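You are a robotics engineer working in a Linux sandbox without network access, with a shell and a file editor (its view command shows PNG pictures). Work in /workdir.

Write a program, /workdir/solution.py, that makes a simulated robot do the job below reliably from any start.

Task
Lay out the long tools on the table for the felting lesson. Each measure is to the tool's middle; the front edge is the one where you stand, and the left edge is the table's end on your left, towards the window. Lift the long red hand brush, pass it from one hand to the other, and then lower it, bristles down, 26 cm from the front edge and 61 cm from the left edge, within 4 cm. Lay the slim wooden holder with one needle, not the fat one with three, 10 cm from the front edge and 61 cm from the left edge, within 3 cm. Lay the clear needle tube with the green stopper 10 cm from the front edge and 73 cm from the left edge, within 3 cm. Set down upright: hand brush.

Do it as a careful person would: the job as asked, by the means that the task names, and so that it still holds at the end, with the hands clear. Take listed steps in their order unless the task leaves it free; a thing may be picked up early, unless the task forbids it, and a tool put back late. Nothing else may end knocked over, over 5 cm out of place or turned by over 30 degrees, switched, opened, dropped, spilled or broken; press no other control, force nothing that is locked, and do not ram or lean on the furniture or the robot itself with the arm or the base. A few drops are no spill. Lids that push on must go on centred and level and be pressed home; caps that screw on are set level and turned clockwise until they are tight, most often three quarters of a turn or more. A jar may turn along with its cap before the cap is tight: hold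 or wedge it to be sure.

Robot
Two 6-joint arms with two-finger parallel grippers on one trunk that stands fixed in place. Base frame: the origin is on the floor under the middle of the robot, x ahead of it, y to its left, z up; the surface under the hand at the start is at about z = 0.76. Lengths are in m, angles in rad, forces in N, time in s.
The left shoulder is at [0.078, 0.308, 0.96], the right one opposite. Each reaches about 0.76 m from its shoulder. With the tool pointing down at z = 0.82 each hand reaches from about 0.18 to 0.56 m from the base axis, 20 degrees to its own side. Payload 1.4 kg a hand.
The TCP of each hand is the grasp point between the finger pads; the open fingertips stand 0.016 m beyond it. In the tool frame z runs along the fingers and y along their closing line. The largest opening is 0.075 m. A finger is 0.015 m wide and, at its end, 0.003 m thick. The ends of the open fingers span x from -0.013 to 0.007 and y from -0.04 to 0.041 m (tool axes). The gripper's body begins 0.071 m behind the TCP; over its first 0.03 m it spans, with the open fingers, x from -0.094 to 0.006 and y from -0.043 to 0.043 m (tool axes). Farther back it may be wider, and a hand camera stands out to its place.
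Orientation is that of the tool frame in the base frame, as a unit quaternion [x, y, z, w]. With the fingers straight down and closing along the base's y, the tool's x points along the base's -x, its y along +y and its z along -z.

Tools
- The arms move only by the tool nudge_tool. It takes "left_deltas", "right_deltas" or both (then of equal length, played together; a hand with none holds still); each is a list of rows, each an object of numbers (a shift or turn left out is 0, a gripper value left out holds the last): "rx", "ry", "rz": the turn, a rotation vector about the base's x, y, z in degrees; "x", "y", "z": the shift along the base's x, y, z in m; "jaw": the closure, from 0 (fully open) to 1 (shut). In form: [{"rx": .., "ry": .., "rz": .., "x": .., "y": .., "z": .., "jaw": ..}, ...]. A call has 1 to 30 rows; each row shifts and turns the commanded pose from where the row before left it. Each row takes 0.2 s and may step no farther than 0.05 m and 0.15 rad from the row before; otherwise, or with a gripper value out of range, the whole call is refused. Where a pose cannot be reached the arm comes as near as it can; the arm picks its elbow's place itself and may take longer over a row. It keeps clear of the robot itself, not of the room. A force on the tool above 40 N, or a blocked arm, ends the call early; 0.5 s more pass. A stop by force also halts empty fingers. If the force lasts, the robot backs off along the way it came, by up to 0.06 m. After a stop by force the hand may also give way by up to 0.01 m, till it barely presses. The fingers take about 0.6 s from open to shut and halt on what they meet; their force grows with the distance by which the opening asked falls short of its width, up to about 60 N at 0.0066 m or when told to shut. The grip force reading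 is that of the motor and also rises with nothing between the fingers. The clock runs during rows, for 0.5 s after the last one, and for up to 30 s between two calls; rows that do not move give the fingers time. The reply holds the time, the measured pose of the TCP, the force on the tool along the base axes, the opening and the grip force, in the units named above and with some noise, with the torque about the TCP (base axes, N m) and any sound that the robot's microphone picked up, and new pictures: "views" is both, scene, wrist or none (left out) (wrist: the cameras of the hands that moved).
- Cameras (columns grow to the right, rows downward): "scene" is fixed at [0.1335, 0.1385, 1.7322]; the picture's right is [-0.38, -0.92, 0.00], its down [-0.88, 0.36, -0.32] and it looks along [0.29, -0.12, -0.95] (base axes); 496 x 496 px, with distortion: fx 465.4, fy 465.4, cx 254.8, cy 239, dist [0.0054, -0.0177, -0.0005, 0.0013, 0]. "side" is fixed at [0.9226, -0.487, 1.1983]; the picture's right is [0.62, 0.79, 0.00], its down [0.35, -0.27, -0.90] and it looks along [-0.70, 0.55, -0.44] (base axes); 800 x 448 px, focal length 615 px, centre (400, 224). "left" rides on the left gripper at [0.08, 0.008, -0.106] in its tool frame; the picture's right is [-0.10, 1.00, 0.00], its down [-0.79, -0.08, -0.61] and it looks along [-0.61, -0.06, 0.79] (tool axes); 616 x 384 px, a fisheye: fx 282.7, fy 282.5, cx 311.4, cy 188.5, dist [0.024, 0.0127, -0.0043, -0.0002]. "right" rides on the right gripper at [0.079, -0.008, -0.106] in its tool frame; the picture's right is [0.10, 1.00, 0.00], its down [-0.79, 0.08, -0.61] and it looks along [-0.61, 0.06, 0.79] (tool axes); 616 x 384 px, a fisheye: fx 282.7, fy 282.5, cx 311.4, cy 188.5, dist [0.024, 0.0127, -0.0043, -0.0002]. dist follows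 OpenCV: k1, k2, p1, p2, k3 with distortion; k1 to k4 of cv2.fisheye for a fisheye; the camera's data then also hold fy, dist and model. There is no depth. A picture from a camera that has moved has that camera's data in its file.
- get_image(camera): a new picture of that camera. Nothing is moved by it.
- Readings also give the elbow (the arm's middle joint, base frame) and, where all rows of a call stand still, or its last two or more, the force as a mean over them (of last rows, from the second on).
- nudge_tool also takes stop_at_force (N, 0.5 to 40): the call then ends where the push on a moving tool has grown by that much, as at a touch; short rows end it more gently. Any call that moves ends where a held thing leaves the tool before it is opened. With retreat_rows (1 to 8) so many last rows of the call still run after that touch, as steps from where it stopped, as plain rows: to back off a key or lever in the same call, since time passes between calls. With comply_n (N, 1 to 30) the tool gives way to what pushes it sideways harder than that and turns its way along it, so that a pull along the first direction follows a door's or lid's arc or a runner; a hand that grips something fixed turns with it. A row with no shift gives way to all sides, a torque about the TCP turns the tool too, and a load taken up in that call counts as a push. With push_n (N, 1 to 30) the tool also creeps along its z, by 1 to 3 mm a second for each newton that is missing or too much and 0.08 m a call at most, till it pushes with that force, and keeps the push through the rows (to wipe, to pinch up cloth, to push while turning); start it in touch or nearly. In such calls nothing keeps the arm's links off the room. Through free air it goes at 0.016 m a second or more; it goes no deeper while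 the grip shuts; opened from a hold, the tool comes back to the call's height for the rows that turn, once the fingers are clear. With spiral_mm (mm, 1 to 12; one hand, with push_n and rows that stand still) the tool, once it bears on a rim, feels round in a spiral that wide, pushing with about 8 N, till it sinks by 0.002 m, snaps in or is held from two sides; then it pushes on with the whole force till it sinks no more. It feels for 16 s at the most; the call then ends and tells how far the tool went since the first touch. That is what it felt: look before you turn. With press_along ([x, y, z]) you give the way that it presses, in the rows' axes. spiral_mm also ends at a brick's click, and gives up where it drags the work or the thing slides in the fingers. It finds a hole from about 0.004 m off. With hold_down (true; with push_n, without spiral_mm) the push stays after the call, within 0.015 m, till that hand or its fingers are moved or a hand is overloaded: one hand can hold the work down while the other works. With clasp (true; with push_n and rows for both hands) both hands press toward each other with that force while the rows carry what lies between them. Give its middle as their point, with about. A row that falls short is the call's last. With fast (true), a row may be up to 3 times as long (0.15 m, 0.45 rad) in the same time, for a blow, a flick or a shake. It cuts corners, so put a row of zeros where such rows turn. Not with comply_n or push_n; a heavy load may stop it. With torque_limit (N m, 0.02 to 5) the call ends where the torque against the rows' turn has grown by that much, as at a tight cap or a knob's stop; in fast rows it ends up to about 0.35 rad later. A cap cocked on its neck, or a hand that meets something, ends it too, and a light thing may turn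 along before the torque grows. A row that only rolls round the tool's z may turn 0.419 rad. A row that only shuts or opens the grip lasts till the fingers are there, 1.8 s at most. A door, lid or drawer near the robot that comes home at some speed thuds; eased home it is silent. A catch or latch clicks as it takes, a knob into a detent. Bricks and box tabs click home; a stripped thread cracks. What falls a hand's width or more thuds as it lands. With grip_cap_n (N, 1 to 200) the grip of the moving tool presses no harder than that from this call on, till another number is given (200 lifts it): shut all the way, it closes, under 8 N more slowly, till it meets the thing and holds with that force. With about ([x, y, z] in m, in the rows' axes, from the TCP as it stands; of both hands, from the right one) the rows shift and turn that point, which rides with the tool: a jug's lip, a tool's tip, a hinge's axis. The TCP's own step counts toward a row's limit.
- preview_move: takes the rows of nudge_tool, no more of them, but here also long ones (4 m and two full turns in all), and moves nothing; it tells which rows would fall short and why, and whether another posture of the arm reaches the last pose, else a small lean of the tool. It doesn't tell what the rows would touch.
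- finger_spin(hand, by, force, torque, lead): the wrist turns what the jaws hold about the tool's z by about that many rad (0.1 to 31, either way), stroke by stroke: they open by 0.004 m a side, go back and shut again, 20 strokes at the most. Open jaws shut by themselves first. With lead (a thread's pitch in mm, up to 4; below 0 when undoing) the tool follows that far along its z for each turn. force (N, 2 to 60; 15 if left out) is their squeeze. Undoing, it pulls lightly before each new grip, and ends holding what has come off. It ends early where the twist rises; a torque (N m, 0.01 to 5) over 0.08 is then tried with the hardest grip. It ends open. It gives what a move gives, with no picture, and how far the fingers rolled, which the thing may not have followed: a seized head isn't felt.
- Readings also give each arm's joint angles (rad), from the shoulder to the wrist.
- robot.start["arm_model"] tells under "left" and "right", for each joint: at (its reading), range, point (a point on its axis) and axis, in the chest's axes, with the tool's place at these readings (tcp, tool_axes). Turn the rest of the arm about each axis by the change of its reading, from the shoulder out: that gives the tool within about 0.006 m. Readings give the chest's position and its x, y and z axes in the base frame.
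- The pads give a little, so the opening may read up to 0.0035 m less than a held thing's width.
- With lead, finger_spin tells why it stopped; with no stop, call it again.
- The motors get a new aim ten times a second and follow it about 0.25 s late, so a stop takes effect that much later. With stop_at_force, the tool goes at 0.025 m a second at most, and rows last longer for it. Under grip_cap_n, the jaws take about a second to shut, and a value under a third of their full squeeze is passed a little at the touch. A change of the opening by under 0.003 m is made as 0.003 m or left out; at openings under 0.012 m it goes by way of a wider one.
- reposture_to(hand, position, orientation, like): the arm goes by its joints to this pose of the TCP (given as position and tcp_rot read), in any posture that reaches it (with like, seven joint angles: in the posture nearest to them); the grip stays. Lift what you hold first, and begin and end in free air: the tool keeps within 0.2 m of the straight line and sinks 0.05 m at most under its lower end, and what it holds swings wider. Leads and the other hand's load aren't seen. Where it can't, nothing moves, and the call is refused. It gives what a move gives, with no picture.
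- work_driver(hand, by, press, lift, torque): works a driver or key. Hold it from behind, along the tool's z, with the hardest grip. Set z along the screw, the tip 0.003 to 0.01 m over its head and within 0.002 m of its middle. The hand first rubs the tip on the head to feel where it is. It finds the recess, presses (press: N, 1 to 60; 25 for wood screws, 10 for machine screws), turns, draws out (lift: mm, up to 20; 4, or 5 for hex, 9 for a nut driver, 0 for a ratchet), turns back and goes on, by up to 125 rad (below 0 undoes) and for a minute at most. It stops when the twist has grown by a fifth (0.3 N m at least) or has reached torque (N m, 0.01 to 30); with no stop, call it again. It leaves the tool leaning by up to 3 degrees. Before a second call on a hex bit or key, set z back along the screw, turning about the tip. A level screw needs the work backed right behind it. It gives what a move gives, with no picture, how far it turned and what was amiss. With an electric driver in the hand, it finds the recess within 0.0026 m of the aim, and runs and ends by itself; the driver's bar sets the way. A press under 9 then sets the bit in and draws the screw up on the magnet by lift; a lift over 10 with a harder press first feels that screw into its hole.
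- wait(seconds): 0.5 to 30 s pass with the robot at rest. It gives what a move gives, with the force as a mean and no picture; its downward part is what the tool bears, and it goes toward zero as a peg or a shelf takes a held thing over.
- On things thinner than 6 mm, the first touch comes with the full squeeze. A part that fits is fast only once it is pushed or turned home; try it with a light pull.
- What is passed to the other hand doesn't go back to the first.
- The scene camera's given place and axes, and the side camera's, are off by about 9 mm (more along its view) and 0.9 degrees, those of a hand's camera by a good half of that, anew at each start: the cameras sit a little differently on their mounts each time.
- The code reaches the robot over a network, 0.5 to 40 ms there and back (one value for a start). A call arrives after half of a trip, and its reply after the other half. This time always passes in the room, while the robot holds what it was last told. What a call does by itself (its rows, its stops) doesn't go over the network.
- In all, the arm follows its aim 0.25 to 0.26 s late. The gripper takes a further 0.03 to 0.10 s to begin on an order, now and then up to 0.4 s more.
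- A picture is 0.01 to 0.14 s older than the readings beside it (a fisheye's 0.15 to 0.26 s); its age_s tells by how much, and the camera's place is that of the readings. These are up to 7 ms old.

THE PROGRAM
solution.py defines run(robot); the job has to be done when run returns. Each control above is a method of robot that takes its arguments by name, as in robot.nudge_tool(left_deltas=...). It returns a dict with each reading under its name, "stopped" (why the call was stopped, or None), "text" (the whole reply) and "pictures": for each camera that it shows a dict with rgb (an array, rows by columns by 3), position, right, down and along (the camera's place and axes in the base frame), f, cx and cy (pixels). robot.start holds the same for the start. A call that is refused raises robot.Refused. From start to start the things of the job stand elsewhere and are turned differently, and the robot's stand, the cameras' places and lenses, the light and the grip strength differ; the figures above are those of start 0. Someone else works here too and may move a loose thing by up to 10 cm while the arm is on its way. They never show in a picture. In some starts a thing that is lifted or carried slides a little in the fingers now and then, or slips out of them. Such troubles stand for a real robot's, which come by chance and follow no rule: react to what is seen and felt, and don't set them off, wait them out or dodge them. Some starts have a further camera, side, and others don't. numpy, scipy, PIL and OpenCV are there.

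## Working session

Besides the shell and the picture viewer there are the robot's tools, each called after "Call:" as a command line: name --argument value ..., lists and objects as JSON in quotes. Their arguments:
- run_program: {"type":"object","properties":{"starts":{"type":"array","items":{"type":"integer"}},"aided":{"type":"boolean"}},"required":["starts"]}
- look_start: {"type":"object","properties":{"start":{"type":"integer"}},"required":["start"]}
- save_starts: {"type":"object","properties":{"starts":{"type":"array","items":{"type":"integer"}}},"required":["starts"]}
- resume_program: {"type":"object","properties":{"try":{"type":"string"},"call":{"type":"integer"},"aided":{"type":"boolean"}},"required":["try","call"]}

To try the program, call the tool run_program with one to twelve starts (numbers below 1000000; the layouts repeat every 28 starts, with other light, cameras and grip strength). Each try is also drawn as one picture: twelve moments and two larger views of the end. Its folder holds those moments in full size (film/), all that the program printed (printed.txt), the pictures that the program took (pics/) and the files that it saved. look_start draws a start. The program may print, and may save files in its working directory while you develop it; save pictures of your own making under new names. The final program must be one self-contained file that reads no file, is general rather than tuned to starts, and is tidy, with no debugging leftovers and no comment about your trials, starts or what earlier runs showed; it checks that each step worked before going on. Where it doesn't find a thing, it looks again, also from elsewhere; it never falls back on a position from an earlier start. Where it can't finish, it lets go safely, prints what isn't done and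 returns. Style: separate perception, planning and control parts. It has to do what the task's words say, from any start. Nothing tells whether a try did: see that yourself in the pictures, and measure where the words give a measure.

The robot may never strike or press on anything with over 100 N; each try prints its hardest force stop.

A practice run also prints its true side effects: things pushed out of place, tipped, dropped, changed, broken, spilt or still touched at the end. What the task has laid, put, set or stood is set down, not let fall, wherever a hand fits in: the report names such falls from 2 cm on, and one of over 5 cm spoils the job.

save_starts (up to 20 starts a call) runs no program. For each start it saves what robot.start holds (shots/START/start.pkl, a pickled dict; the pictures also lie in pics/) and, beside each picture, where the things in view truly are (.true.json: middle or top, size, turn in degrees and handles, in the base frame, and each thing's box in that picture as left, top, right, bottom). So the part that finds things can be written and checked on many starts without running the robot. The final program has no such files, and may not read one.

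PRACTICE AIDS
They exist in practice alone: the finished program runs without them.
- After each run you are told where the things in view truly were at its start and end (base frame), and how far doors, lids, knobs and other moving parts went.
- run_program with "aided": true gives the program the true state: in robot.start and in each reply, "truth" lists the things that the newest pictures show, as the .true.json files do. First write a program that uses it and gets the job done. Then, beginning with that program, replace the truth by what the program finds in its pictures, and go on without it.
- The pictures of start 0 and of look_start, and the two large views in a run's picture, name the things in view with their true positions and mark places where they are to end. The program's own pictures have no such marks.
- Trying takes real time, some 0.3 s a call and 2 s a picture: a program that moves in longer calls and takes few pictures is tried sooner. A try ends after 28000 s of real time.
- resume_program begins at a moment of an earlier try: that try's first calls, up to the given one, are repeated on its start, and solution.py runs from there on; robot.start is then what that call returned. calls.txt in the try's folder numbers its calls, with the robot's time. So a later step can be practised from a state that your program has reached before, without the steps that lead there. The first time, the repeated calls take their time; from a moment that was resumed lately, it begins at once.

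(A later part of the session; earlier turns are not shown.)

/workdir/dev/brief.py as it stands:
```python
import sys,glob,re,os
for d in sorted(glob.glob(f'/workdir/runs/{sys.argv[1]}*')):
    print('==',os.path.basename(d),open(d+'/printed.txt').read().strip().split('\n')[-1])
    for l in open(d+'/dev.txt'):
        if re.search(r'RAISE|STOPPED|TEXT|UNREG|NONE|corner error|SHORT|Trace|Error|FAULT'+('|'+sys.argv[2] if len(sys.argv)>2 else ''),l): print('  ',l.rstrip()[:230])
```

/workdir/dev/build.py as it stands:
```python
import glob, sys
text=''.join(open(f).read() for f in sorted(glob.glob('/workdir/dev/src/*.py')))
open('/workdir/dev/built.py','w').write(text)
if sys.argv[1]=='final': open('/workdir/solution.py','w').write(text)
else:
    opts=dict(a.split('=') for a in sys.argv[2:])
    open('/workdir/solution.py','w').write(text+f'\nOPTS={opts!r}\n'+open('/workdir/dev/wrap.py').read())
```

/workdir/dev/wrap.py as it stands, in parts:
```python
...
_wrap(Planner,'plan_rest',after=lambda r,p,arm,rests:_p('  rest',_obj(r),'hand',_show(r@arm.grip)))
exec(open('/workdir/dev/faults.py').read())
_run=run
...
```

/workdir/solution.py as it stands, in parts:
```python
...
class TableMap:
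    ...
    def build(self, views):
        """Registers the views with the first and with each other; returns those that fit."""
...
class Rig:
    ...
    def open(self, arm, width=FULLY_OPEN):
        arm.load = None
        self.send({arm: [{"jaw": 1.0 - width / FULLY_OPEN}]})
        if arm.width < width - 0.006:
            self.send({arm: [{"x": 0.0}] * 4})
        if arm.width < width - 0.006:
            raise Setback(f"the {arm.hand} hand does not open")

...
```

Call:
run_program --starts '[100,101,102,103,104,105,106,107]' --aided true

```text
start 100: the program ran to its end; ended at 208 s after 120 calls; force stops 0; side effects: none; picture: runs/014_start100/film.png
truly, at the start (base frame, m): hand brush middle [0.437, 0.12, 0.799], turned -95.0 degrees; craft table top [0.78, -0.1, 0.76], turned -90.0 degrees; slim wooden needle holder middle [0.38, -0.21, 0.766], turned 0.0 degrees; spare needle tube middle [0.476, -0.201, 0.769], turned -90.0 degrees; needle tube stopper middle [0.43, -0.201, 0.769], turned -90.0 degrees; needle peg middle [0.379, -0.254, 0.766], turned 0.0 degrees; spare felting needle middle [0.478, -0.199, 0.764], turned -90.0 degrees; spare felting needle middle [0.478, -0.201, 0.765], turned -89.0 degrees; punch cap middle [0.639, -0.227, 0.775], turned -85.0 degrees; wooden holder handle middle [0.663, -0.199, 0.773], turned -90.0 degrees; clear needle guard middle [0.668, -0.045, 0.786], slid to -0.0 (shut 0.0, open 0.022); kitchen scale tare button middle [0.614, 0.485, 0.779], slid to -0.0 (shut 0.0, open 0.002); guard lock collar middle [0.676, -0.055, 0.786], turned to -0.0 degrees (shut 0.0, open 60.0); tool drawer middle [0.499, 0.32, 0.664], slid to 0.0 (shut 0.0, open 0.3); lilac wool tuft middle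 [0.617, 0.4, 0.771]; wooden three-needle holder middle [0.695, -0.199, 0.773], turned -90.0 degrees
truly, at the end (base frame, m): hand brush middle [0.549, 0.044, 0.799], turned -81.0 degrees; slim wooden needle holder middle [0.381, 0.046, 0.766], turned 91.0 degrees; spare needle tube middle [0.394, -0.075, 0.769], turned -90.0 degrees; needle tube stopper middle [0.348, -0.076, 0.769], turned -90.0 degrees; kitchen scale tare button middle [0.614, 0.485, 0.779], slid to -0.0 (shut 0.0, open 0.002); spare felting needle middle [0.396, -0.076, 0.765], turned -90.0 degrees; notions drawer middle [0.499, -0.52, 0.664], slid to 0.0 (shut 0.0, open 0.3); spare felting needle middle [0.396, -0.073, 0.764], turned -89.0 degrees; lilac wool tuft middle [0.617, 0.4, 0.771]; tool drawer middle [0.499, 0.32, 0.664], slid to 0.0 (shut 0.0, open 0.3)
truly, parts that move: clear needle guard slides from 0 (shut) to 22 (open) mm: -0 at the start, -0 to -0 on the way, -0 at the end; kitchen scale tare button slides from 0 (shut) to 2 (open) mm: -0 at the start, -0 to -0 on the way, -0 at the end; guard lock collar turns from 0 (shut) to 60 (open) degrees: -0 at the start, -0 to -0 on the way, -0 at the end; tool drawer slides from 0 (shut) to 300 (open) mm: 0 at the start, 0 to 0 on the way, 0 at the end; notions drawer slides from 0 (shut) to 300 (open) mm: 0 at the start, 0 to 0 on the way, 0 at the end
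Done: all three tools were seen in their places.
calls 120 sim 206.5 real 335

start 101: the program ran to its end; ended at 254 s after 154 calls; force stops 0; side effects: none; picture: runs/014_start101/film.png
truly, at the start (base frame, m): hand brush middle [0.535, 0.203, 0.799], turned -100.0 degrees; craft table top [0.78, -0.15, 0.76], turned -90.0 degrees; slim wooden needle holder middle [0.38, -0.26, 0.766], turned 0.0 degrees; spare needle tube middle [0.476, -0.251, 0.769], turned -90.0 degrees; needle peg middle [0.379, -0.304, 0.766], turned 0.0 degrees; needle tube stopper middle [0.43, -0.251, 0.769], turned -90.0 degrees; spare felting needle middle [0.478, -0.249, 0.764], turned -90.0 degrees; kitchen scale tare button middle [0.614, 0.435, 0.779], slid to -0.0 (shut 0.0, open 0.002); lilac wool tuft middle [0.617, 0.35, 0.771]; tool drawer middle [0.499, 0.27, 0.664], slid to 0.0 (shut 0.0, open 0.3); punch cap middle [0.639, -0.277, 0.775], turned -85.0 degrees; wooden holder handle middle [0.663, -0.249, 0.773], turned -90.0 degrees; clear needle guard middle [0.668, -0.095, 0.786], slid to -0.0 (shut 0.0, open 0.022); guard lock collar middle [0.676, -0.105, 0.786], turned to -0.0 degrees (shut 0.0, open 60.0)
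truly, at the end (base frame, m): hand brush middle [0.554, -0.003, 0.799], turned 79.0 degrees; craft table top [0.78, -0.15, 0.76], turned -90.0 degrees; slim wooden needle holder middle [0.38, -0.006, 0.766], turned 90.0 degrees; spare needle tube middle [0.395, -0.126, 0.769], turned -90.0 degrees; needle tube stopper middle [0.348, -0.126, 0.769], turned -90.0 degrees; spare felting needle middle [0.396, -0.126, 0.765], turned -90.0 degrees; spare felting needle middle [0.396, -0.124, 0.764], turned -90.0 degrees; kitchen scale tare button middle [0.614, 0.435, 0.779], slid to -0.0 (shut 0.0, open 0.002); lilac wool tuft middle [0.617, 0.35, 0.771]; notions drawer middle [0.499, -0.57, 0.664], slid to 0.0 (shut 0.0, open 0.3); punch cap middle [0.639, -0.277, 0.775], turned -85.0 degrees
truly, parts that move: kitchen scale tare button slides from 0 (shut) to 2 (open) mm: -0 at the start, -0 to -0 on the way, -0 at the end; tool drawer slides from 0 (shut) to 300 (open) mm: 0 at the start, 0 to 0 on the way, 0 at the end; clear needle guard slides from 0 (shut) to 22 (open) mm: -0 at the start, -0 to -0 on the way, -0 at the end; guard lock collar turns from 0 (shut) to 60 (open) degrees: -0 at the start, -0 to -0 on the way, -0 at the end; notions drawer slides from 0 (shut) to 300 (open) mm: 0 at the start, 0 to 0 on the way, 0 at the end
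Done: all three tools were seen in their places.
calls 154 sim 252.5 real 392

start 102: the program ran to its end; ended at 209 s after 120 calls; force stops 0; side effects: none; picture: runs/014_start102/film.png
truly, at the start (base frame, m): hand brush middle [0.501, 0.101, 0.799], turned -155.0 degrees; craft table top [0.83, -0.1, 0.76], turned -90.0 degrees; slim wooden needle holder middle [0.43, -0.21, 0.766], turned 0.0 degrees; spare needle tube middle [0.526, -0.201, 0.769], turned -90.0 degrees; needle peg middle [0.429, -0.254, 0.766], turned 0.0 degrees; needle tube stopper middle [0.48, -0.201, 0.769], turned -90.0 degrees; spare felting needle middle [0.528, -0.199, 0.764], turned -90.0 degrees; spare felting needle middle [0.528, -0.201, 0.765], turned -89.0 degrees
truly, at the end (base frame, m): hand brush middle [0.598, 0.054, 0.799], turned -70.0 degrees; slim wooden needle holder middle [0.432, 0.053, 0.766], turned 90.0 degrees; spare needle tube middle [0.445, -0.073, 0.769], turned -92.0 degrees; needle tube stopper middle [0.398, -0.071, 0.769], turned -92.0 degrees; spare felting needle middle [0.446, -0.074, 0.765], turned -90.0 degrees; spare felting needle middle [0.446, -0.072, 0.765], turned -91.0 degrees
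truly, parts that move: kitchen scale tare button slides from 0 (shut) to 2 (open) mm: -0 at the start, -0 to -0 on the way, -0 at the end; clear needle guard slides from 0 (shut) to 22 (open) mm: -0 at the start, -0 to -0 on the way, -0 at the end; guard lock collar turns from 0 (shut) to 60 (open) degrees: -0 at the start, -0 to -0 on the way, -0 at the end; tool drawer slides from 0 (shut) to 300 (open) mm: 0 at the start, 0 to 0 on the way, 0 at the end
Done: all three tools were seen in their places.
calls 120 sim 207.6 real 344

start 103: the program ran to its end; ended at 203 s after 117 calls; force stops 0; side effects: none; picture: runs/014_start103/film.png
truly, at the start (base frame, m): hand brush middle [0.439, 0.107, 0.799], turned -68.0 degrees; craft table top [0.78, -0.1, 0.76], turned -90.0 degrees; slim wooden needle holder middle [0.38, -0.21, 0.766], turned 0.0 degrees; spare needle tube middle [0.476, -0.201, 0.769], turned -90.0 degrees; needle peg middle [0.379, -0.254, 0.766], turned 0.0 degrees; needle tube stopper middle [0.43, -0.201, 0.769], turned -90.0 degrees; spare felting needle middle [0.478, -0.201, 0.765], turned -89.0 degrees; spare felting needle middle [0.478, -0.199, 0.764], turned -90.0 degrees; punch cap middle [0.639, -0.227, 0.775], turned -85.0 degrees; wooden holder handle middle [0.663, -0.199, 0.773], turned -90.0 degrees; kitchen scale tare button middle [0.614, 0.485, 0.779], slid to -0.0 (shut 0.0, open 0.002); lilac wool tuft middle [0.617, 0.4, 0.771]; tool drawer middle [0.499, 0.32, 0.664], slid to 0.0 (shut 0.0, open 0.3); wooden three-needle holder middle [0.695, -0.199, 0.773], turned -90.0 degrees; clear needle guard middle [0.668, -0.045, 0.786], slid to -0.0 (shut 0.0, open 0.022); guard lock collar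 middle [0.676, -0.055, 0.786], turned to -0.0 degrees (shut 0.0, open 60.0)
truly, at the end (base frame, m): hand brush middle [0.55, 0.049, 0.799], turned -100.0 degrees; craft table top [0.78, -0.1, 0.76], turned -90.0 degrees; slim wooden needle holder middle [0.379, 0.051, 0.766], turned 89.0 degrees; spare needle tube middle [0.397, -0.068, 0.769], turned -90.0 degrees; kitchen scale tare button middle [0.614, 0.485, 0.779], slid to -0.0 (shut 0.0, open 0.002); needle tube stopper middle [0.35, -0.069, 0.769], turned -90.0 degrees; lilac wool tuft middle [0.617, 0.4, 0.771]; notions drawer middle [0.499, -0.52, 0.664], slid to 0.0 (shut 0.0, open 0.3); spare felting needle middle [0.398, -0.069, 0.765], turned -90.0 degrees; spare felting needle middle [0.398, -0.067, 0.764], turned -91.0 degrees; tool drawer middle [0.499, 0.32, 0.664], slid to 0.0 (shut 0.0, open 0.3)
truly, parts that move: kitchen scale tare button slides from 0 (shut) to 2 (open) mm: -0 at the start, -0 to -0 on the way, -0 at the end; tool drawer slides from 0 (shut) to 300 (open) mm: 0 at the start, 0 to 0 on the way, 0 at the end; clear needle guard slides from 0 (shut) to 22 (open) mm: -0 at the start, -0 to -0 on the way, -0 at the end; guard lock collar turns from 0 (shut) to 60 (open) degrees: -0 at the start, -0 to -0 on the way, -0 at the end; notions drawer slides from 0 (shut) to 300 (open) mm: 0 at the start, 0 to 0 on the way, 0 at the end
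Done: all three tools were seen in their places.
calls 117 sim 201.6 real 307

start 104: the program ran to its end; ended at 213 s after 130 calls; force stops 0; side effects: none; picture: runs/014_start104/film.png
truly, at the start (base frame, m): hand brush middle [0.397, 0.231, 0.799], turned -4.0 degrees; craft table top [0.78, -0.1, 0.76], turned -90.0 degrees; slim wooden needle holder middle [0.38, -0.21, 0.766], turned 0.0 degrees; spare needle tube middle [0.476, -0.201, 0.769], turned -90.0 degrees; needle peg middle [0.379, -0.254, 0.766], turned 0.0 degrees; needle tube stopper middle [0.43, -0.201, 0.769], turned -90.0 degrees; short felting needle middle [0.38, -0.275, 0.766], turned 0.0 degrees; spare felting needle middle [0.478, -0.199, 0.764], turned -90.0 degrees; kitchen scale tare button middle [0.614, 0.485, 0.779], slid to -0.0 (shut 0.0, open 0.002); punch cap middle [0.639, -0.227, 0.775], turned -85.0 degrees; lilac wool tuft middle [0.617, 0.4, 0.771]; tool drawer middle [0.499, 0.32, 0.664], slid to 0.0 (shut 0.0, open 0.3); wooden holder handle middle [0.663, -0.199, 0.773], turned -90.0 degrees; clear needle guard middle [0.668, -0.045, 0.786], slid to -0.0 (shut 0.0, open 0.022); guard lock collar middle [0.676, -0.055, 0.786], turned to -0.0 degrees (shut 0.0, open 60.0)
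truly, at the end (base frame, m): hand brush middle [0.553, 0.045, 0.799], turned -101.0 degrees; craft table top [0.78, -0.1, 0.76], turned -90.0 degrees; slim wooden needle holder middle [0.382, 0.048, 0.766], turned 90.0 degrees; spare needle tube middle [0.395, -0.074, 0.769], turned -90.0 degrees; kitchen scale tare button middle [0.614, 0.485, 0.779], slid to -0.0 (shut 0.0, open 0.002); needle tube stopper middle [0.349, -0.073, 0.769], turned -90.0 degrees; lilac wool tuft middle [0.617, 0.4, 0.771]; notions drawer middle [0.499, -0.52, 0.664], slid to 0.0 (shut 0.0, open 0.3); spare felting needle middle [0.397, -0.072, 0.764], turned -91.0 degrees; tool drawer middle [0.499, 0.32, 0.664], slid to 0.0 (shut 0.0, open 0.3)
truly, parts that move: kitchen scale tare button slides from 0 (shut) to 2 (open) mm: -0 at the start, -0 to -0 on the way, -0 at the end; tool drawer slides from 0 (shut) to 300 (open) mm: 0 at the start, 0 to 0 on the way, 0 at the end; clear needle guard slides from 0 (shut) to 22 (open) mm: -0 at the start, -0 to -0 on the way, -0 at the end; guard lock collar turns from 0 (shut) to 60 (open) degrees: -0 at the start, -0 to -0 on the way, -0 at the end; notions drawer slides from 0 (shut) to 300 (open) mm: 0 at the start, 0 to 0 on the way, 0 at the end
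Done: all three tools were seen in their places.
calls 130 sim 211.3 real 344

start 105: the program ran to its end; ended at 226 s after 127 calls; force stops 0; side effects: none; picture: runs/014_start105/film.png
truly, at the start (base frame, m): hand brush middle [0.522, 0.128, 0.799], turned 129.0 degrees; craft table top [0.78, -0.15, 0.76], turned -90.0 degrees; slim wooden needle holder middle [0.38, -0.26, 0.766], turned 0.0 degrees; spare needle tube middle [0.476, -0.25, 0.769], turned -90.0 degrees; needle peg middle [0.379, -0.304, 0.766], turned 0.0 degrees; needle tube stopper middle [0.43, -0.251, 0.769], turned -90.0 degrees; short felting needle middle [0.38, -0.325, 0.766], turned 0.0 degrees; spare felting needle middle [0.478, -0.251, 0.765], turned -89.0 degrees; spare felting needle middle [0.478, -0.249, 0.764], turned -90.0 degrees; punch cap middle [0.639, -0.276, 0.775], turned -85.0 degrees; wooden holder handle middle [0.663, -0.249, 0.773], turned -90.0 degrees; kitchen scale tare button middle [0.614, 0.435, 0.779], slid to -0.0 (shut 0.0, open 0.002); lilac wool tuft middle [0.617, 0.35, 0.771]; tool drawer middle [0.499, 0.27, 0.664], slid to 0.0 (shut 0.0, open 0.3); wooden three-needle holder middle [0.695, -0.249, 0.773], turned -90.0 degrees; clear needle guard middle [0.668, -0.095, 0.786], slid to -0.0 (shut 0.0, open 0.022)
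truly, at the end (base frame, m): hand brush middle [0.55, 0.005, 0.799], turned 80.0 degrees; craft table top [0.78, -0.15, 0.76], turned -90.0 degrees; slim wooden needle holder middle [0.376, 0.003, 0.766], turned 90.0 degrees; spare needle tube middle [0.391, -0.117, 0.769], turned -90.0 degrees; needle tube stopper middle [0.344, -0.117, 0.769], turned -90.0 degrees; spare felting needle middle [0.393, -0.118, 0.765], turned -90.0 degrees; spare felting needle middle [0.393, -0.116, 0.764], turned -91.0 degrees; kitchen scale tare button middle [0.614, 0.435, 0.779], slid to -0.0 (shut 0.0, open 0.002); lilac wool tuft middle [0.617, 0.35, 0.771]; notions drawer middle [0.499, -0.57, 0.664], slid to 0.0 (shut 0.0, open 0.3); tool drawer middle [0.499, 0.27, 0.664], slid to 0.0 (shut 0.0, open 0.3)
truly, parts that move: kitchen scale tare button slides from 0 (shut) to 2 (open) mm: -0 at the start, -0 to -0 on the way, -0 at the end; tool drawer slides from 0 (shut) to 300 (open) mm: 0 at the start, 0 to 0 on the way, 0 at the end; clear needle guard slides from 0 (shut) to 22 (open) mm: -0 at the start, -0 to -0 on the way, -0 at the end; notions drawer slides from 0 (shut) to 300 (open) mm: 0 at the start, 0 to 0 on the way, 0 at the end; guard lock collar turns from 0 (shut) to 60 (open) degrees: -0 at the start, -0 to -0 on the way, -0 at the end
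Done: all three tools were seen in their places.
calls 127 sim 225.2 real 387

start 106: the program ran to its end; ended at 197 s after 113 calls; force stops 0; side effects: none; picture: runs/014_start106/film.png
truly, at the start (base frame, m): hand brush middle [0.501, 0.068, 0.799], turned -112.0 degrees; craft table top [0.78, -0.15, 0.76], turned -90.0 degrees; slim wooden needle holder middle [0.38, -0.26, 0.766], turned 0.0 degrees; spare needle tube middle [0.476, -0.251, 0.769], turned -90.0 degrees; needle peg middle [0.379, -0.304, 0.766], turned 0.0 degrees; needle tube stopper middle [0.43, -0.251, 0.769], turned -90.0 degrees; short felting needle middle [0.38, -0.325, 0.766], turned 0.0 degrees; spare felting needle middle [0.478, -0.249, 0.764], turned -90.0 degrees; spare felting needle middle [0.478, -0.251, 0.765], turned -89.0 degrees; kitchen scale tare button middle [0.614, 0.435, 0.779], slid to -0.0 (shut 0.0, open 0.002); punch cap middle [0.639, -0.277, 0.775], turned -85.0 degrees; lilac wool tuft middle [0.617, 0.35, 0.771]; tool drawer middle [0.499, 0.27, 0.664], slid to 0.0 (shut 0.0, open 0.3); wooden holder handle middle [0.663, -0.249, 0.773], turned -90.0 degrees; clear needle guard middle [0.668, -0.095, 0.786], slid to -0.0 (shut 0.0, open 0.022); guard lock collar middle [0.676, -0.105, 0.786], turned to -0.0 degrees (shut 0.0, open 60.0)
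truly, at the end (base frame, m): hand brush middle [0.548, -0.003, 0.799], turned -80.0 degrees; craft table top [0.78, -0.15, 0.76], turned -90.0 degrees; slim wooden needle holder middle [0.379, -0.004, 0.766], turned 92.0 degrees; spare needle tube middle [0.394, -0.124, 0.769], turned -90.0 degrees; needle tube stopper middle [0.347, -0.125, 0.769], turned -90.0 degrees; spare felting needle middle [0.395, -0.124, 0.765], turned -89.0 degrees; spare felting needle middle [0.395, -0.122, 0.764], turned -90.0 degrees; kitchen scale tare button middle [0.614, 0.435, 0.779], slid to -0.0 (shut 0.0, open 0.002); lilac wool tuft middle [0.617, 0.35, 0.771]; notions drawer middle [0.499, -0.57, 0.664], slid to 0.0 (shut 0.0, open 0.3); punch cap middle [0.639, -0.277, 0.775], turned -85.0 degrees; tool drawer middle [0.499, 0.27, 0.664], slid to 0.0 (shut 0.0, open 0.3)
truly, parts that move: kitchen scale tare button slides from 0 (shut) to 2 (open) mm: -0 at the start, -0 to -0 on the way, -0 at the end; tool drawer slides from 0 (shut) to 300 (open) mm: 0 at the start, 0 to 0 on the way, 0 at the end; clear needle guard slides from 0 (shut) to 22 (open) mm: -0 at the start, -0 to -0 on the way, -0 at the end; guard lock collar turns from 0 (shut) to 60 (open) degrees: -0 at the start, -0 to -0 on the way, -0 at the end; notions drawer slides from 0 (shut) to 300 (open) mm: 0 at the start, 0 to 0 on the way, 0 at the end
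Done: all three tools were seen in their places.
calls 113 sim 195.4 real 320

start 107: the program ran to its end; ended at 214 s after 123 calls; force stops 0; side effects: none; picture: runs/014_start107/film.png
truly, at the start (base frame, m): hand brush middle [0.482, 0.156, 0.799], turned 37.0 degrees; craft table top [0.78, -0.1, 0.76], turned -90.0 degrees; slim wooden needle holder middle [0.38, -0.21, 0.766], turned 0.0 degrees; spare needle tube middle [0.476, -0.201, 0.769], turned -90.0 degrees; needle tube stopper middle [0.43, -0.201, 0.769], turned -90.0 degrees; needle peg middle [0.379, -0.254, 0.766], turned 0.0 degrees; short felting needle middle [0.38, -0.275, 0.766], turned 0.0 degrees; spare felting needle middle [0.478, -0.199, 0.764], turned -90.0 degrees; spare felting needle middle [0.478, -0.201, 0.765], turned -89.0 degrees; kitchen scale tare button middle [0.614, 0.485, 0.779], slid to -0.0 (shut 0.0, open 0.002); punch cap middle [0.639, -0.227, 0.775], turned -85.0 degrees; lilac wool tuft middle [0.617, 0.4, 0.771]; wooden holder handle middle [0.663, -0.199, 0.773], turned -90.0 degrees; clear needle guard middle [0.668, -0.045, 0.786], slid to -0.0 (shut 0.0, open 0.022); guard lock collar middle [0.676, -0.055, 0.786], turned to -0.0 degrees (shut 0.0, open 60.0); seven-needle felting punch middle [0.694, -0.081, 0.786], turned 36.0 degrees
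truly, at the end (base frame, m): hand brush middle [0.555, 0.048, 0.799], turned -101.0 degrees; craft table top [0.78, -0.1, 0.76], turned -90.0 degrees; slim wooden needle holder middle [0.38, 0.05, 0.766], turned 90.0 degrees; spare needle tube middle [0.394, -0.068, 0.769], turned -90.0 degrees; needle tube stopper middle [0.347, -0.068, 0.769], turned -90.0 degrees; kitchen scale tare button middle [0.614, 0.485, 0.779], slid to -0.0 (shut 0.0, open 0.002); spare felting needle middle [0.396, -0.067, 0.765], turned -89.0 degrees; lilac wool tuft middle [0.617, 0.4, 0.771]; spare felting needle middle [0.396, -0.065, 0.765], turned -89.0 degrees; notions drawer middle [0.499, -0.52, 0.664], slid to 0.0 (shut 0.0, open 0.3); tool drawer middle [0.499, 0.32, 0.664], slid to 0.0 (shut 0.0, open 0.3)
truly, parts that move: kitchen scale tare button slides from 0 (shut) to 2 (open) mm: -0 at the start, -0 to -0 on the way, -0 at the end; clear needle guard slides from 0 (shut) to 22 (open) mm: -0 at the start, -0 to -0 on the way, -0 at the end; guard lock collar turns from 0 (shut) to 60 (open) degrees: -0 at the start, -0 to -0 on the way, -0 at the end; notions drawer slides from 0 (shut) to 300 (open) mm: 0 at the start, 0 to 0 on the way, 0 at the end; tool drawer slides from 0 (shut) to 300 (open) mm: 0 at the start, 0 to 0 on the way, 0 at the end
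Done: all three tools were seen in their places.
calls 123 sim 213.0 real 359
```

```bash
cd /workdir; python dev/brief.py 014 'PICK_UP|SET_DOWN' | cut -c1-150 | grep -v SHORT | head -90; grep -h "measured" runs/014*/dev.txt | grep -o "grip \[.*mid" | head -40
```

```text
== 014_start100 calls 120 sim 206.5 real 335
   [  7   13.4]   corner error [ 3.6 -8.4  0. ] [ 0.   0.  -0.2]
   [  9   25.1] PICK_UP right hand brush
   [ 36   80.9] SET_DOWN left
   [ 52   99.6] PICK_UP right slim needle holder
   [ 63  127.3] SET_DOWN right
   [ 85  154.1] PICK_UP right needle tube
   [101  180.7] SET_DOWN right
== 014_start101 calls 154 sim 252.5 real 392
   [  7   12.3]   corner error [ 1.6 -6.2  0. ] [ 0.   0.  -0.3]
   [  9   24.7] PICK_UP left hand brush
   [ 27   53.7] SET_DOWN left
   [ 44   81.1] PICK_UP left hand brush
   [ 73  129.9] SET_DOWN right
   [ 97  156.1] PICK_UP right slim needle holder
   [110  184.1] SET_DOWN right
   [125  206.7] PICK_UP right needle tube
   [136  228.3] SET_DOWN right
== 014_start102 calls 120 sim 207.6 real 344
   [  7   13.5]   corner error [-3.7  3.9  0. ] [0.  0.  0.2]
   [  9   25.7] PICK_UP right hand brush
   [ 39   83.3] SET_DOWN left
   [ 56  103.7] PICK_UP right slim needle holder
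   [ 67  131.2] SET_DOWN right
   [ 89  157.7] PICK_UP right needle tube
   [101  180.0] SET_DOWN right
== 014_start103 calls 117 sim 201.6 real 307
   [  7   12.8]   corner error [-0.5  0.   0. ] [ 0.  0. -0.]
   [  9   25.0] PICK_UP left hand brush
   [ 36   78.6] SET_DOWN right
   [ 52   96.9] PICK_UP right slim needle holder
   [ 64  124.2] SET_DOWN right
   [ 79  147.1] PICK_UP right needle tube
   [ 98  175.5] SET_DOWN right
== 014_start104 calls 130 sim 211.3 real 344
   [  7   13.1]   corner error [-1.8 -3.3  0. ] [0.  0.  0.1]
   [  9   25.3] PICK_UP left hand brush
   [ 38   82.2] SET_DOWN right
   [ 64  109.0] PICK_UP right slim needle holder
   [ 77  136.6] SET_DOWN right
   [100  164.9] PICK_UP right needle tube
   [112  186.4] SET_DOWN right
== 014_start105 calls 127 sim 225.2 real 387
   [  9   26.4]   corner error [-3.2  4.7  0. ] [0.  0.  0.1]
   [ 11   43.6] PICK_UP left hand brush
   [ 43  102.9] SET_DOWN right
   [ 67  127.1] PICK_UP right slim needle holder
   [ 78  153.4] SET_DOWN right
   [ 95  177.5] PICK_UP right needle tube
   [108  200.5] SET_DOWN right
== 014_start106 calls 113 sim 195.4 real 320
   [  7   12.4]   corner error [-3.2 -4.3  0. ] [0.  0.  0.1]
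   [  9   24.8] PICK_UP right hand brush
   [ 39   79.7] SET_DOWN left
   [ 53   97.3] PICK_UP right slim needle holder
   [ 66  126.6] SET_DOWN right
   [ 81  147.4] PICK_UP right needle tube
   [ 94  170.6] SET_DOWN right
== 014_start107 calls 123 sim 213.0 real 359
   [  7   13.6]   corner error [-3.3  1.2  0. ] [0.  0.  0.1]
   [  9   25.7] PICK_UP left hand brush
   [ 37   86.3] SET_DOWN right
   [ 63  111.8] PICK_UP right slim needle holder
   [ 75  139.7] SET_DOWN right
   [ 90  162.5] PICK_UP right needle tube
   [102  185.8] SET_DOWN right
grip [ 0.075 -0.     0.05 ] h-180 l28 b1 mid
grip [ 0.075 -0.001  0.05 ] h-180 l29 b2 mid
grip [-0.054 -0.     0.066] h0 l37 b-2 mid
grip [-0.056  0.     0.067] h0 l37 b-2 mid
grip [ 0.074 -0.     0.053] h179 l10 b-1 mid
grip [ 0.074 -0.001  0.054] h180 l29 b0 mid
grip [ 0.075 -0.     0.053] h180 l28 b1 mid
grip [-0.055  0.     0.06 ] h-0 l29 b-0 mid
grip [-0.055  0.     0.059] h-0 l33 b0 mid
grip [ 0.076 -0.     0.052] h-180 l22 b-0 mid
grip [ 0.075 -0.     0.052] h-180 l22 b-1 mid
grip [-0.055  0.001  0.061] h-1 l29 b1 mid
grip [-0.055  0.001  0.06 ] h-0 l29 b-0 mid
grip [-0.053 -0.     0.062] h-0 l23 b-1 mid
grip [-0.054  0.     0.062] h-0 l22 b-2 mid
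grip [0.073 0.    0.052] h180 l36 b-0 mid
grip [0.073 0.    0.052] h180 l37 b-1 mid
grip [-0.052  0.     0.061] h0 l23 b1 mid
grip [-0.052  0.     0.06 ] h0 l24 b1 mid
grip [0.071 0.    0.052] h-180 l38 b1 mid
grip [0.069 0.    0.051] h180 l39 b-1 mid
grip [ 0.076 -0.001  0.054] h180 l22 b1 mid
grip [ 0.076 -0.001  0.054] h180 l22 b2 mid
grip [-0.055 -0.     0.058] h1 l36 b-1 mid
grip [-0.055 -0.     0.058] h1 l36 b-0 mid
grip [0.075 0.    0.051] h179 l22 b0 mid
grip [0.074 0.001 0.051] h179 l22 b0 mid
grip [-0.054  0.     0.062] h0 l29 b-0 mid
grip [-0.054  0.     0.063] h0 l30 b-1 mid
grip [-0.054  0.001  0.062] h-0 l22 b0 mid
grip [-0.054  0.001  0.062] h-0 l22 b0 mid
grip [0.075 0.    0.053] h180 l30 b-0 mid
grip [0.075 0.001 0.053] h180 l32 b-0 mid
```

```bash
cd /workdir; python - <<'E'
s=open('dev/wrap.py').read()
s=s.replace("exec(open('/workdir/dev/faults.py').read())","#FAULTS")
open('dev/wrap.py','w').write(s)
s=open('dev/build.py').read()
s=s.replace("+open('/workdir/dev/wrap.py').read())","+open('/workdir/dev/wrap.py').read().replace('#FAULTS',open('/workdir/dev/faults.py').read()))")
open('dev/build.py','w').write(s)
E
python dev/build.py dev; tail -12 solution.py
```

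```text
    if 'only' in OPTS: j.undone=[TOOLS[int(OPTS['only'])]]; j.inspect=lambda:None
_wrap(Job,'__init__',after=_init)
_wrap(Planner,'plan_rest',after=lambda r,p,arm,rests:_p('  rest',_obj(r),'hand',_show(r@arm.grip)))
pass

_run=run
def run(robot):
    t=time.time()
    r=_Robot(robot); r.resume()
    try: _run(r)
    except Exception: _p(traceback.format_exc()); print(traceback.format_exc())
    pickle.dump(_S['log'],open('log.pkl','wb')); print('calls',_S['n'],'sim',_S['t'],'real',round(time.time()-t))
```

Call:
run_program --starts '[2081,3474,5119,7760,12345,40404,77777,91827]'

```text
start 2081: the program ran to its end; ended at 201 s after 116 calls; force stops 0; side effects: none; picture: runs/015_start2081/film.png
truly, at the start (base frame, m): hand brush middle [0.518, 0.098, 0.799], turned 69.0 degrees; craft table top [0.78, -0.15, 0.76], turned -90.0 degrees; slim wooden needle holder middle [0.38, -0.26, 0.766], turned 0.0 degrees; spare needle tube middle [0.476, -0.251, 0.769], turned -90.0 degrees; needle peg middle [0.379, -0.304, 0.766], turned 0.0 degrees; needle tube stopper middle [0.43, -0.251, 0.769], turned -90.0 degrees; spare felting needle middle [0.478, -0.249, 0.764], turned -90.0 degrees; spare felting needle middle [0.478, -0.251, 0.765], turned -89.0 degrees; kitchen scale tare button middle [0.614, 0.435, 0.779], slid to -0.0 (shut 0.0, open 0.002); punch cap middle [0.639, -0.277, 0.775], turned -85.0 degrees; lilac wool tuft middle [0.617, 0.35, 0.771]; wooden holder handle middle [0.663, -0.249, 0.773], turned -90.0 degrees; tool drawer middle [0.499, 0.27, 0.664], slid to 0.0 (shut 0.0, open 0.3); clear needle guard middle [0.668, -0.095, 0.786], slid to -0.0 (shut 0.0, open 0.022); guard lock collar middle [0.676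, -0.105, 0.786], turned to -0.0 degrees (shut 0.0, open 60.0); wooden three-needle holder middle [0.695, -0.249, 0.773], turned -90.0 degrees
truly, at the end (base frame, m): hand brush middle [0.55, 0.0, 0.799], turned 100.0 degrees; craft table top [0.78, -0.15, 0.76], turned -90.0 degrees; slim wooden needle holder middle [0.379, -0.002, 0.766], turned 90.0 degrees; spare needle tube middle [0.392, -0.122, 0.769], turned -89.0 degrees; needle tube stopper middle [0.345, -0.122, 0.769], turned -90.0 degrees; spare felting needle middle [0.393, -0.123, 0.765], turned -89.0 degrees; spare felting needle middle [0.393, -0.121, 0.764], turned -90.0 degrees; kitchen scale tare button middle [0.614, 0.435, 0.779], slid to -0.0 (shut 0.0, open 0.002); lilac wool tuft middle [0.617, 0.35, 0.771]; notions drawer middle [0.499, -0.57, 0.664], slid to 0.0 (shut 0.0, open 0.3); punch cap middle [0.639, -0.277, 0.775], turned -85.0 degrees; tool drawer middle [0.499, 0.27, 0.664], slid to 0.0 (shut 0.0, open 0.3)
truly, parts that move: kitchen scale tare button slides from 0 (shut) to 2 (open) mm: -0 at the start, -0 to -0 on the way, -0 at the end; tool drawer slides from 0 (shut) to 300 (open) mm: 0 at the start, 0 to 0 on the way, 0 at the end; clear needle guard slides from 0 (shut) to 22 (open) mm: -0 at the start, -0 to -0 on the way, -0 at the end; guard lock collar turns from 0 (shut) to 60 (open) degrees: -0 at the start, -0 to -0 on the way, -0 at the end; notions drawer slides from 0 (shut) to 300 (open) mm: 0 at the start, 0 to 0 on the way, 0 at the end
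Done: all three tools were seen in their places.
calls 116 sim 199.1 real 308

start 3474: the program ran to its end; ended at 226 s after 133 calls; force stops 0; side effects: none; picture: runs/015_start3474/film.png
truly, at the start (base frame, m): hand brush middle [0.566, 0.06, 0.799], turned 176.0 degrees; craft table top [0.83, -0.1, 0.76], turned -90.0 degrees; slim wooden needle holder middle [0.43, -0.21, 0.766], turned 0.0 degrees; spare needle tube middle [0.526, -0.201, 0.769], turned -90.0 degrees; needle peg middle [0.429, -0.254, 0.766], turned 0.0 degrees; needle tube stopper middle [0.48, -0.201, 0.769], turned -90.0 degrees; spare felting needle middle [0.528, -0.199, 0.764], turned -90.0 degrees; spare felting needle middle [0.528, -0.201, 0.765], turned -89.0 degrees; tool drawer middle [0.549, 0.32, 0.664], slid to 0.0 (shut 0.0, open 0.3); lilac wool tuft middle [0.667, 0.4, 0.771]
truly, at the end (base frame, m): hand brush middle [0.596, 0.055, 0.799], turned -70.0 degrees; craft table top [0.83, -0.1, 0.76], turned -90.0 degrees; slim wooden needle holder middle [0.428, 0.055, 0.766], turned 100.0 degrees; spare needle tube middle [0.442, -0.064, 0.769], turned -90.0 degrees; needle tube stopper middle [0.396, -0.064, 0.769], turned -90.0 degrees; spare felting needle middle [0.444, -0.067, 0.765], turned 89.0 degrees; spare felting needle middle [0.444, -0.061, 0.765], turned -90.0 degrees
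truly, parts that move: tool drawer slides from 0 (shut) to 300 (open) mm: 0 at the start, 0 to 0 on the way, 0 at the end; kitchen scale tare button slides from 0 (shut) to 2 (open) mm: -0 at the start, -0 to -0 on the way, -0 at the end; clear needle guard slides from 0 (shut) to 22 (open) mm: -0 at the start, -0 to -0 on the way, -0 at the end; guard lock collar turns from 0 (shut) to 60 (open) degrees: -0 at the start, -0 to -0 on the way, -0 at the end; notions drawer slides from 0 (shut) to 300 (open) mm: 0 at the start, 0 to 0 on the way, 0 at the end
Done: all three tools were seen in their places.
calls 133 sim 223.9 real 363

start 5119: the program ran to its end; ended at 217 s after 119 calls; force stops 0; side effects: none; picture: runs/015_start5119/film.png
truly, at the start (base frame, m): hand brush middle [0.482, 0.156, 0.799], turned 37.0 degrees; craft table top [0.78, -0.1, 0.76], turned -90.0 degrees; slim wooden needle holder middle [0.38, -0.21, 0.766], turned 0.0 degrees; spare needle tube middle [0.476, -0.2, 0.769], turned -90.0 degrees; needle peg middle [0.379, -0.254, 0.766], turned 0.0 degrees; short felting needle middle [0.38, -0.275, 0.766], turned 0.0 degrees; needle tube stopper middle [0.43, -0.201, 0.769], turned -90.0 degrees; spare felting needle middle [0.478, -0.201, 0.765], turned -89.0 degrees; spare felting needle middle [0.478, -0.199, 0.764], turned -90.0 degrees; punch cap middle [0.639, -0.226, 0.775], turned -85.0 degrees; wooden holder handle middle [0.663, -0.199, 0.773], turned -90.0 degrees; wooden three-needle holder middle [0.695, -0.199, 0.773], turned -90.0 degrees; white foam block middle [0.677, -0.352, 0.77]; clear needle guard middle [0.668, -0.045, 0.786], slid to -0.0 (shut 0.0, open 0.022); guard lock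 collar middle [0.676, -0.055, 0.786], turned to -0.0 degrees (shut 0.0, open 60.0); leather thumb guard middle [0.709, -0.236, 0.764]
truly, at the end (base frame, m): hand brush middle [0.55, 0.052, 0.799], turned -100.0 degrees; craft table top [0.78, -0.1, 0.76], turned -90.0 degrees; slim wooden needle holder middle [0.38, 0.052, 0.766], turned 90.0 degrees; spare needle tube middle [0.395, -0.067, 0.769], turned -90.0 degrees; needle tube stopper middle [0.348, -0.067, 0.769], turned -90.0 degrees; kitchen scale tare button middle [0.614, 0.485, 0.779], slid to -0.0 (shut 0.0, open 0.002); spare felting needle middle [0.396, -0.066, 0.765], turned -89.0 degrees; lilac wool tuft middle [0.617, 0.4, 0.771]; spare felting needle middle [0.396, -0.064, 0.764], turned -89.0 degrees; notions drawer middle [0.499, -0.52, 0.664], slid to 0.0 (shut 0.0, open 0.3); tool drawer middle [0.499, 0.32, 0.664], slid to 0.0 (shut 0.0, open 0.3)
truly, parts that move: clear needle guard slides from 0 (shut) to 22 (open) mm: -0 at the start, -0 to -0 on the way, -0 at the end; guard lock collar turns from 0 (shut) to 60 (open) degrees: -0 at the start, -0 to -0 on the way, -0 at the end; kitchen scale tare button slides from 0 (shut) to 2 (open) mm: -0 at the start, -0 to -0 on the way, -0 at the end; notions drawer slides from 0 (shut) to 300 (open) mm: 0 at the start, 0 to 0 on the way, 0 at the end; tool drawer slides from 0 (shut) to 300 (open) mm: 0 at the start, 0 to 0 on the way, 0 at the end
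Done: all three tools were seen in their places.
calls 119 sim 215.5 real 352

start 7760: the program ran to its end; ended at 216 s after 129 calls; force stops 0; side effects: none; picture: runs/015_start7760/film.png
truly, at the start (base frame, m): hand brush middle [0.46, 0.14, 0.799], turned 71.0 degrees; craft table top [0.83, -0.1, 0.76], turned -90.0 degrees; slim wooden needle holder middle [0.43, -0.21, 0.766], turned 0.0 degrees; spare needle tube middle [0.526, -0.201, 0.769], turned -90.0 degrees; needle peg middle [0.429, -0.254, 0.766], turned 0.0 degrees; short felting needle middle [0.43, -0.275, 0.766], turned 0.0 degrees; needle tube stopper middle [0.48, -0.201, 0.769], turned -90.0 degrees; spare felting needle middle [0.528, -0.199, 0.764], turned -90.0 degrees; spare felting needle middle [0.528, -0.201, 0.765], turned -89.0 degrees; tool drawer middle [0.549, 0.32, 0.664], slid to 0.0 (shut 0.0, open 0.3); kitchen scale tare button middle [0.664, 0.485, 0.779], slid to -0.0 (shut 0.0, open 0.002)
truly, at the end (base frame, m): hand brush middle [0.6, 0.051, 0.799], turned 110.0 degrees; craft table top [0.83, -0.1, 0.76], turned -90.0 degrees; slim wooden needle holder middle [0.432, 0.051, 0.766], turned 90.0 degrees; spare needle tube middle [0.441, -0.068, 0.769], turned -90.0 degrees; needle tube stopper middle [0.395, -0.068, 0.769], turned -90.0 degrees; spare felting needle middle [0.443, -0.069, 0.765], turned -90.0 degrees; spare felting needle middle [0.443, -0.066, 0.764], turned -89.0 degrees
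truly, parts that move: tool drawer slides from 0 (shut) to 300 (open) mm: 0 at the start, 0 to 0 on the way, 0 at the end; kitchen scale tare button slides from 0 (shut) to 2 (open) mm: -0 at the start, -0 to -0 on the way, -0 at the end; clear needle guard slides from 0 (shut) to 22 (open) mm: -0 at the start, -0 to -0 on the way, -0 at the end; guard lock collar turns from 0 (shut) to 60 (open) degrees: -0 at the start, -0 to -0 on the way, -0 at the end
Done: all three tools were seen in their places.
calls 129 sim 214.2 real 325

start 12345: the program ran to its end; ended at 210 s after 126 calls; force stops 0; side effects: none; picture: runs/015_start12345/film.png
truly, at the start (base frame, m): hand brush middle [0.501, 0.093, 0.799], turned 98.0 degrees; craft table top [0.78, -0.1, 0.76], turned -90.0 degrees; slim wooden needle holder middle [0.38, -0.21, 0.766], turned 0.0 degrees; spare needle tube middle [0.476, -0.201, 0.769], turned -90.0 degrees; needle peg middle [0.379, -0.254, 0.766], turned 0.0 degrees; short felting needle middle [0.38, -0.275, 0.766], turned 0.0 degrees; needle tube stopper middle [0.43, -0.201, 0.769], turned -90.0 degrees; spare felting needle middle [0.478, -0.199, 0.764], turned -90.0 degrees; spare felting needle middle [0.478, -0.201, 0.765], turned -89.0 degrees; kitchen scale tare button middle [0.614, 0.485, 0.779], slid to -0.0 (shut 0.0, open 0.002); lilac wool tuft middle [0.617, 0.4, 0.771]; punch cap middle [0.639, -0.227, 0.775], turned -85.0 degrees; tool drawer middle [0.499, 0.32, 0.664], slid to 0.0 (shut 0.0, open 0.3); wooden holder handle middle [0.663, -0.199, 0.773], turned -90.0 degrees
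truly, at the end (base frame, m): hand brush middle [0.555, 0.047, 0.799], turned 80.0 degrees; slim wooden needle holder middle [0.38, 0.049, 0.766], turned 89.0 degrees; spare needle tube middle [0.394, -0.071, 0.769], turned -90.0 degrees; needle tube stopper middle [0.348, -0.071, 0.769], turned -90.0 degrees; kitchen scale tare button middle [0.614, 0.485, 0.779], slid to -0.0 (shut 0.0, open 0.002); spare felting needle middle [0.396, -0.069, 0.765], turned -89.0 degrees; spare felting needle middle [0.396, -0.068, 0.765], turned -89.0 degrees; lilac wool tuft middle [0.617, 0.4, 0.771]; notions drawer middle [0.499, -0.52, 0.664], slid to 0.0 (shut 0.0, open 0.3); tool drawer middle [0.499, 0.32, 0.664], slid to 0.0 (shut 0.0, open 0.3)
truly, parts that move: kitchen scale tare button slides from 0 (shut) to 2 (open) mm: -0 at the start, -0 to -0 on the way, -0 at the end; tool drawer slides from 0 (shut) to 300 (open) mm: 0 at the start, 0 to 0 on the way, 0 at the end; notions drawer slides from 0 (shut) to 300 (open) mm: 0 at the start, 0 to 0 on the way, 0 at the end; clear needle guard slides from 0 (shut) to 22 (open) mm: -0 at the start, -0 to -0 on the way, -0 at the end; guard lock collar turns from 0 (shut) to 60 (open) degrees: -0 at the start, -0 to -0 on the way, -0 at the end
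Done: all three tools were seen in their places.
calls 126 sim 208.8 real 343

start 40404: the program ran to its end; ended at 203 s after 118 calls; force stops 0; side effects: none; picture: runs/015_start40404/film.png
truly, at the start (base frame, m): hand brush middle [0.472, 0.147, 0.799], turned -52.0 degrees; craft table top [0.78, -0.15, 0.76], turned -90.0 degrees; slim wooden needle holder middle [0.38, -0.26, 0.766], turned 0.0 degrees; spare needle tube middle [0.476, -0.251, 0.769], turned -90.0 degrees; needle peg middle [0.379, -0.304, 0.766], turned 0.0 degrees; needle tube stopper middle [0.43, -0.251, 0.769], turned -90.0 degrees; spare felting needle middle [0.478, -0.249, 0.764], turned -90.0 degrees; spare felting needle middle [0.478, -0.251, 0.765], turned -89.0 degrees; kitchen scale tare button middle [0.614, 0.435, 0.779], slid to -0.0 (shut 0.0, open 0.002); lilac wool tuft middle [0.617, 0.35, 0.771]; tool drawer middle [0.499, 0.27, 0.664], slid to 0.0 (shut 0.0, open 0.3); punch cap middle [0.639, -0.277, 0.775], turned -85.0 degrees
truly, at the end (base frame, m): hand brush middle [0.554, -0.004, 0.799], turned -90.0 degrees; craft table top [0.78, -0.15, 0.76], turned -90.0 degrees; slim wooden needle holder middle [0.38, -0.004, 0.766], turned 90.0 degrees; spare needle tube middle [0.396, -0.124, 0.769], turned -90.0 degrees; needle tube stopper middle [0.349, -0.125, 0.769], turned -90.0 degrees; spare felting needle middle [0.397, -0.125, 0.765], turned -90.0 degrees; spare felting needle middle [0.397, -0.122, 0.764], turned -90.0 degrees; kitchen scale tare button middle [0.614, 0.435, 0.779], slid to -0.0 (shut 0.0, open 0.002); lilac wool tuft middle [0.617, 0.35, 0.771]; punch cap middle [0.639, -0.277, 0.775], turned -85.0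 degrees; notions drawer middle [0.499, -0.57, 0.664], slid to 0.0 (shut 0.0, open 0.3); tool drawer middle [0.499, 0.27, 0.664], slid to 0.0 (shut 0.0, open 0.3)
truly, parts that move: kitchen scale tare button slides from 0 (shut) to 2 (open) mm: -0 at the start, -0 to -0 on the way, -0 at the end; tool drawer slides from 0 (shut) to 300 (open) mm: 0 at the start, 0 to 0 on the way, 0 at the end; notions drawer slides from 0 (shut) to 300 (open) mm: 0 at the start, 0 to 0 on the way, 0 at the end; clear needle guard slides from 0 (shut) to 22 (open) mm: -0 at the start, -0 to -0 on the way, -0 at the end; guard lock collar turns from 0 (shut) to 60 (open) degrees: -0 at the start, -0 to -0 on the way, -0 at the end
Done: all three tools were seen in their places.
calls 118 sim 201.3 real 316

start 77777: the program ran to its end; ended at 217 s after 129 calls; force stops 0; side effects: none; picture: runs/015_start77777/film.png
truly, at the start (base frame, m): hand brush middle [0.522, 0.128, 0.799], turned 129.0 degrees; craft table top [0.78, -0.15, 0.76], turned -90.0 degrees; slim wooden needle holder middle [0.38, -0.26, 0.766], turned 0.0 degrees; spare needle tube middle [0.476, -0.251, 0.769], turned -90.0 degrees; needle tube stopper middle [0.43, -0.251, 0.769], turned -90.0 degrees; needle peg middle [0.379, -0.304, 0.766], turned 0.0 degrees; spare felting needle middle [0.478, -0.249, 0.764], turned -90.0 degrees; spare felting needle middle [0.478, -0.251, 0.765], turned -89.0 degrees; kitchen scale tare button middle [0.614, 0.435, 0.779], slid to -0.0 (shut 0.0, open 0.002); lilac wool tuft middle [0.617, 0.35, 0.771]; tool drawer middle [0.499, 0.27, 0.664], slid to 0.0 (shut 0.0, open 0.3); punch cap middle [0.639, -0.277, 0.775], turned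 -85.0 degrees
truly, at the end (base frame, m): hand brush middle [0.55, 0.004, 0.799], turned 80.0 degrees; craft table top [0.78, -0.15, 0.76], turned -90.0 degrees; slim wooden needle holder middle [0.379, 0.004, 0.766], turned 90.0 degrees; spare needle tube middle [0.394, -0.116, 0.769], turned -90.0 degrees; needle tube stopper middle [0.347, -0.116, 0.769], turned -90.0 degrees; spare felting needle middle [0.395, -0.116, 0.765], turned -88.0 degrees; spare felting needle middle [0.395, -0.113, 0.764], turned -89.0 degrees; kitchen scale tare button middle [0.614, 0.435, 0.779], slid to -0.0 (shut 0.0, open 0.002); lilac wool tuft middle [0.617, 0.35, 0.771]; notions drawer middle [0.499, -0.57, 0.664], slid to 0.0 (shut 0.0, open 0.3); tool drawer middle [0.499, 0.27, 0.664], slid to 0.0 (shut 0.0, open 0.3)
truly, parts that move: kitchen scale tare button slides from 0 (shut) to 2 (open) mm: -0 at the start, -0 to -0 on the way, -0 at the end; tool drawer slides from 0 (shut) to 300 (open) mm: 0 at the start, 0 to 0 on the way, 0 at the end; notions drawer slides from 0 (shut) to 300 (open) mm: 0 at the start, 0 to 0 on the way, 0 at the end; clear needle guard slides from 0 (shut) to 22 (open) mm: -0 at the start, -0 to -0 on the way, -0 at the end; guard lock collar turns from 0 (shut) to 60 (open) degrees: -0 at the start, -0 to -0 on the way, -0 at the end
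Done: all three tools were seen in their places.
calls 129 sim 215.2 real 329

start 91827: the program ran to its end; ended at 218 s after 122 calls; force stops 0; side effects: none; picture: runs/015_start91827/film.png
truly, at the start (base frame, m): hand brush middle [0.313, 0.306, 0.799], turned -125.0 degrees; craft table top [0.73, -0.1, 0.76], turned -90.0 degrees; slim wooden needle holder middle [0.33, -0.21, 0.766], turned 0.0 degrees; spare needle tube middle [0.426, -0.201, 0.769], turned -90.0 degrees; needle tube stopper middle [0.38, -0.201, 0.769], turned -90.0 degrees; spare felting needle middle [0.428, -0.199, 0.764], turned -90.0 degrees; spare felting needle middle [0.428, -0.201, 0.765], turned -89.0 degrees; needle peg middle [0.329, -0.254, 0.766], turned 0.0 degrees; short felting needle middle [0.33, -0.275, 0.766], turned 0.0 degrees; punch cap middle [0.589, -0.227, 0.775], turned -85.0 degrees; wooden holder handle middle [0.613, -0.199, 0.773], turned -90.0 degrees; clear needle guard middle [0.618, -0.045, 0.786], slid to -0.0 (shut 0.0, open 0.022); guard lock collar middle [0.626, -0.055, 0.786], turned to -0.0 degrees (shut 0.0, open 60.0); wooden three-needle holder middle [0.645, -0.199, 0.773], turned -90.0 degrees; tool drawer middle [0.449, 0.32, 0.664], slid to 0.0 (shut 0.0, open 0.3); seven-needle felting punch middle [0.644, -0.081, 0.786], turned 36.0 degrees
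truly, at the end (base frame, m): hand brush middle [0.508, 0.048, 0.799], turned 80.0 degrees; craft table top [0.73, -0.1, 0.76], turned -90.0 degrees; slim wooden needle holder middle [0.332, 0.045, 0.766], turned 90.0 degrees; spare needle tube middle [0.348, -0.073, 0.769], turned -90.0 degrees; kitchen scale tare button middle [0.564, 0.485, 0.779], slid to -0.0 (shut 0.0, open 0.002); lilac wool tuft middle [0.567, 0.4, 0.771]; needle tube stopper middle [0.301, -0.074, 0.769], turned -90.0 degrees; spare felting needle middle [0.349, -0.074, 0.765], turned -91.0 degrees; spare felting needle middle [0.349, -0.072, 0.764], turned -91.0 degrees; tool drawer middle [0.449, 0.32, 0.664], slid to 0.0 (shut 0.0, open 0.3); punch cap middle [0.589, -0.227, 0.775], turned -85.0 degrees; white foam block middle [0.627, -0.353, 0.77]; yellow wool tuft middle [0.621, 0.33, 0.769]
truly, parts that move: clear needle guard slides from 0 (shut) to 22 (open) mm: -0 at the start, -0 to -0 on the way, -0 at the end; guard lock collar turns from 0 (shut) to 60 (open) degrees: -0 at the start, -0 to -0 on the way, -0 at the end; tool drawer slides from 0 (shut) to 300 (open) mm: 0 at the start, 0 to 0 on the way, 0 at the end; kitchen scale tare button slides from 0 (shut) to 2 (open) mm: -0 at the start, -0 to -0 on the way, -0 at the end
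Done: all three tools were seen in their places.
calls 122 sim 216.3 real 323
```

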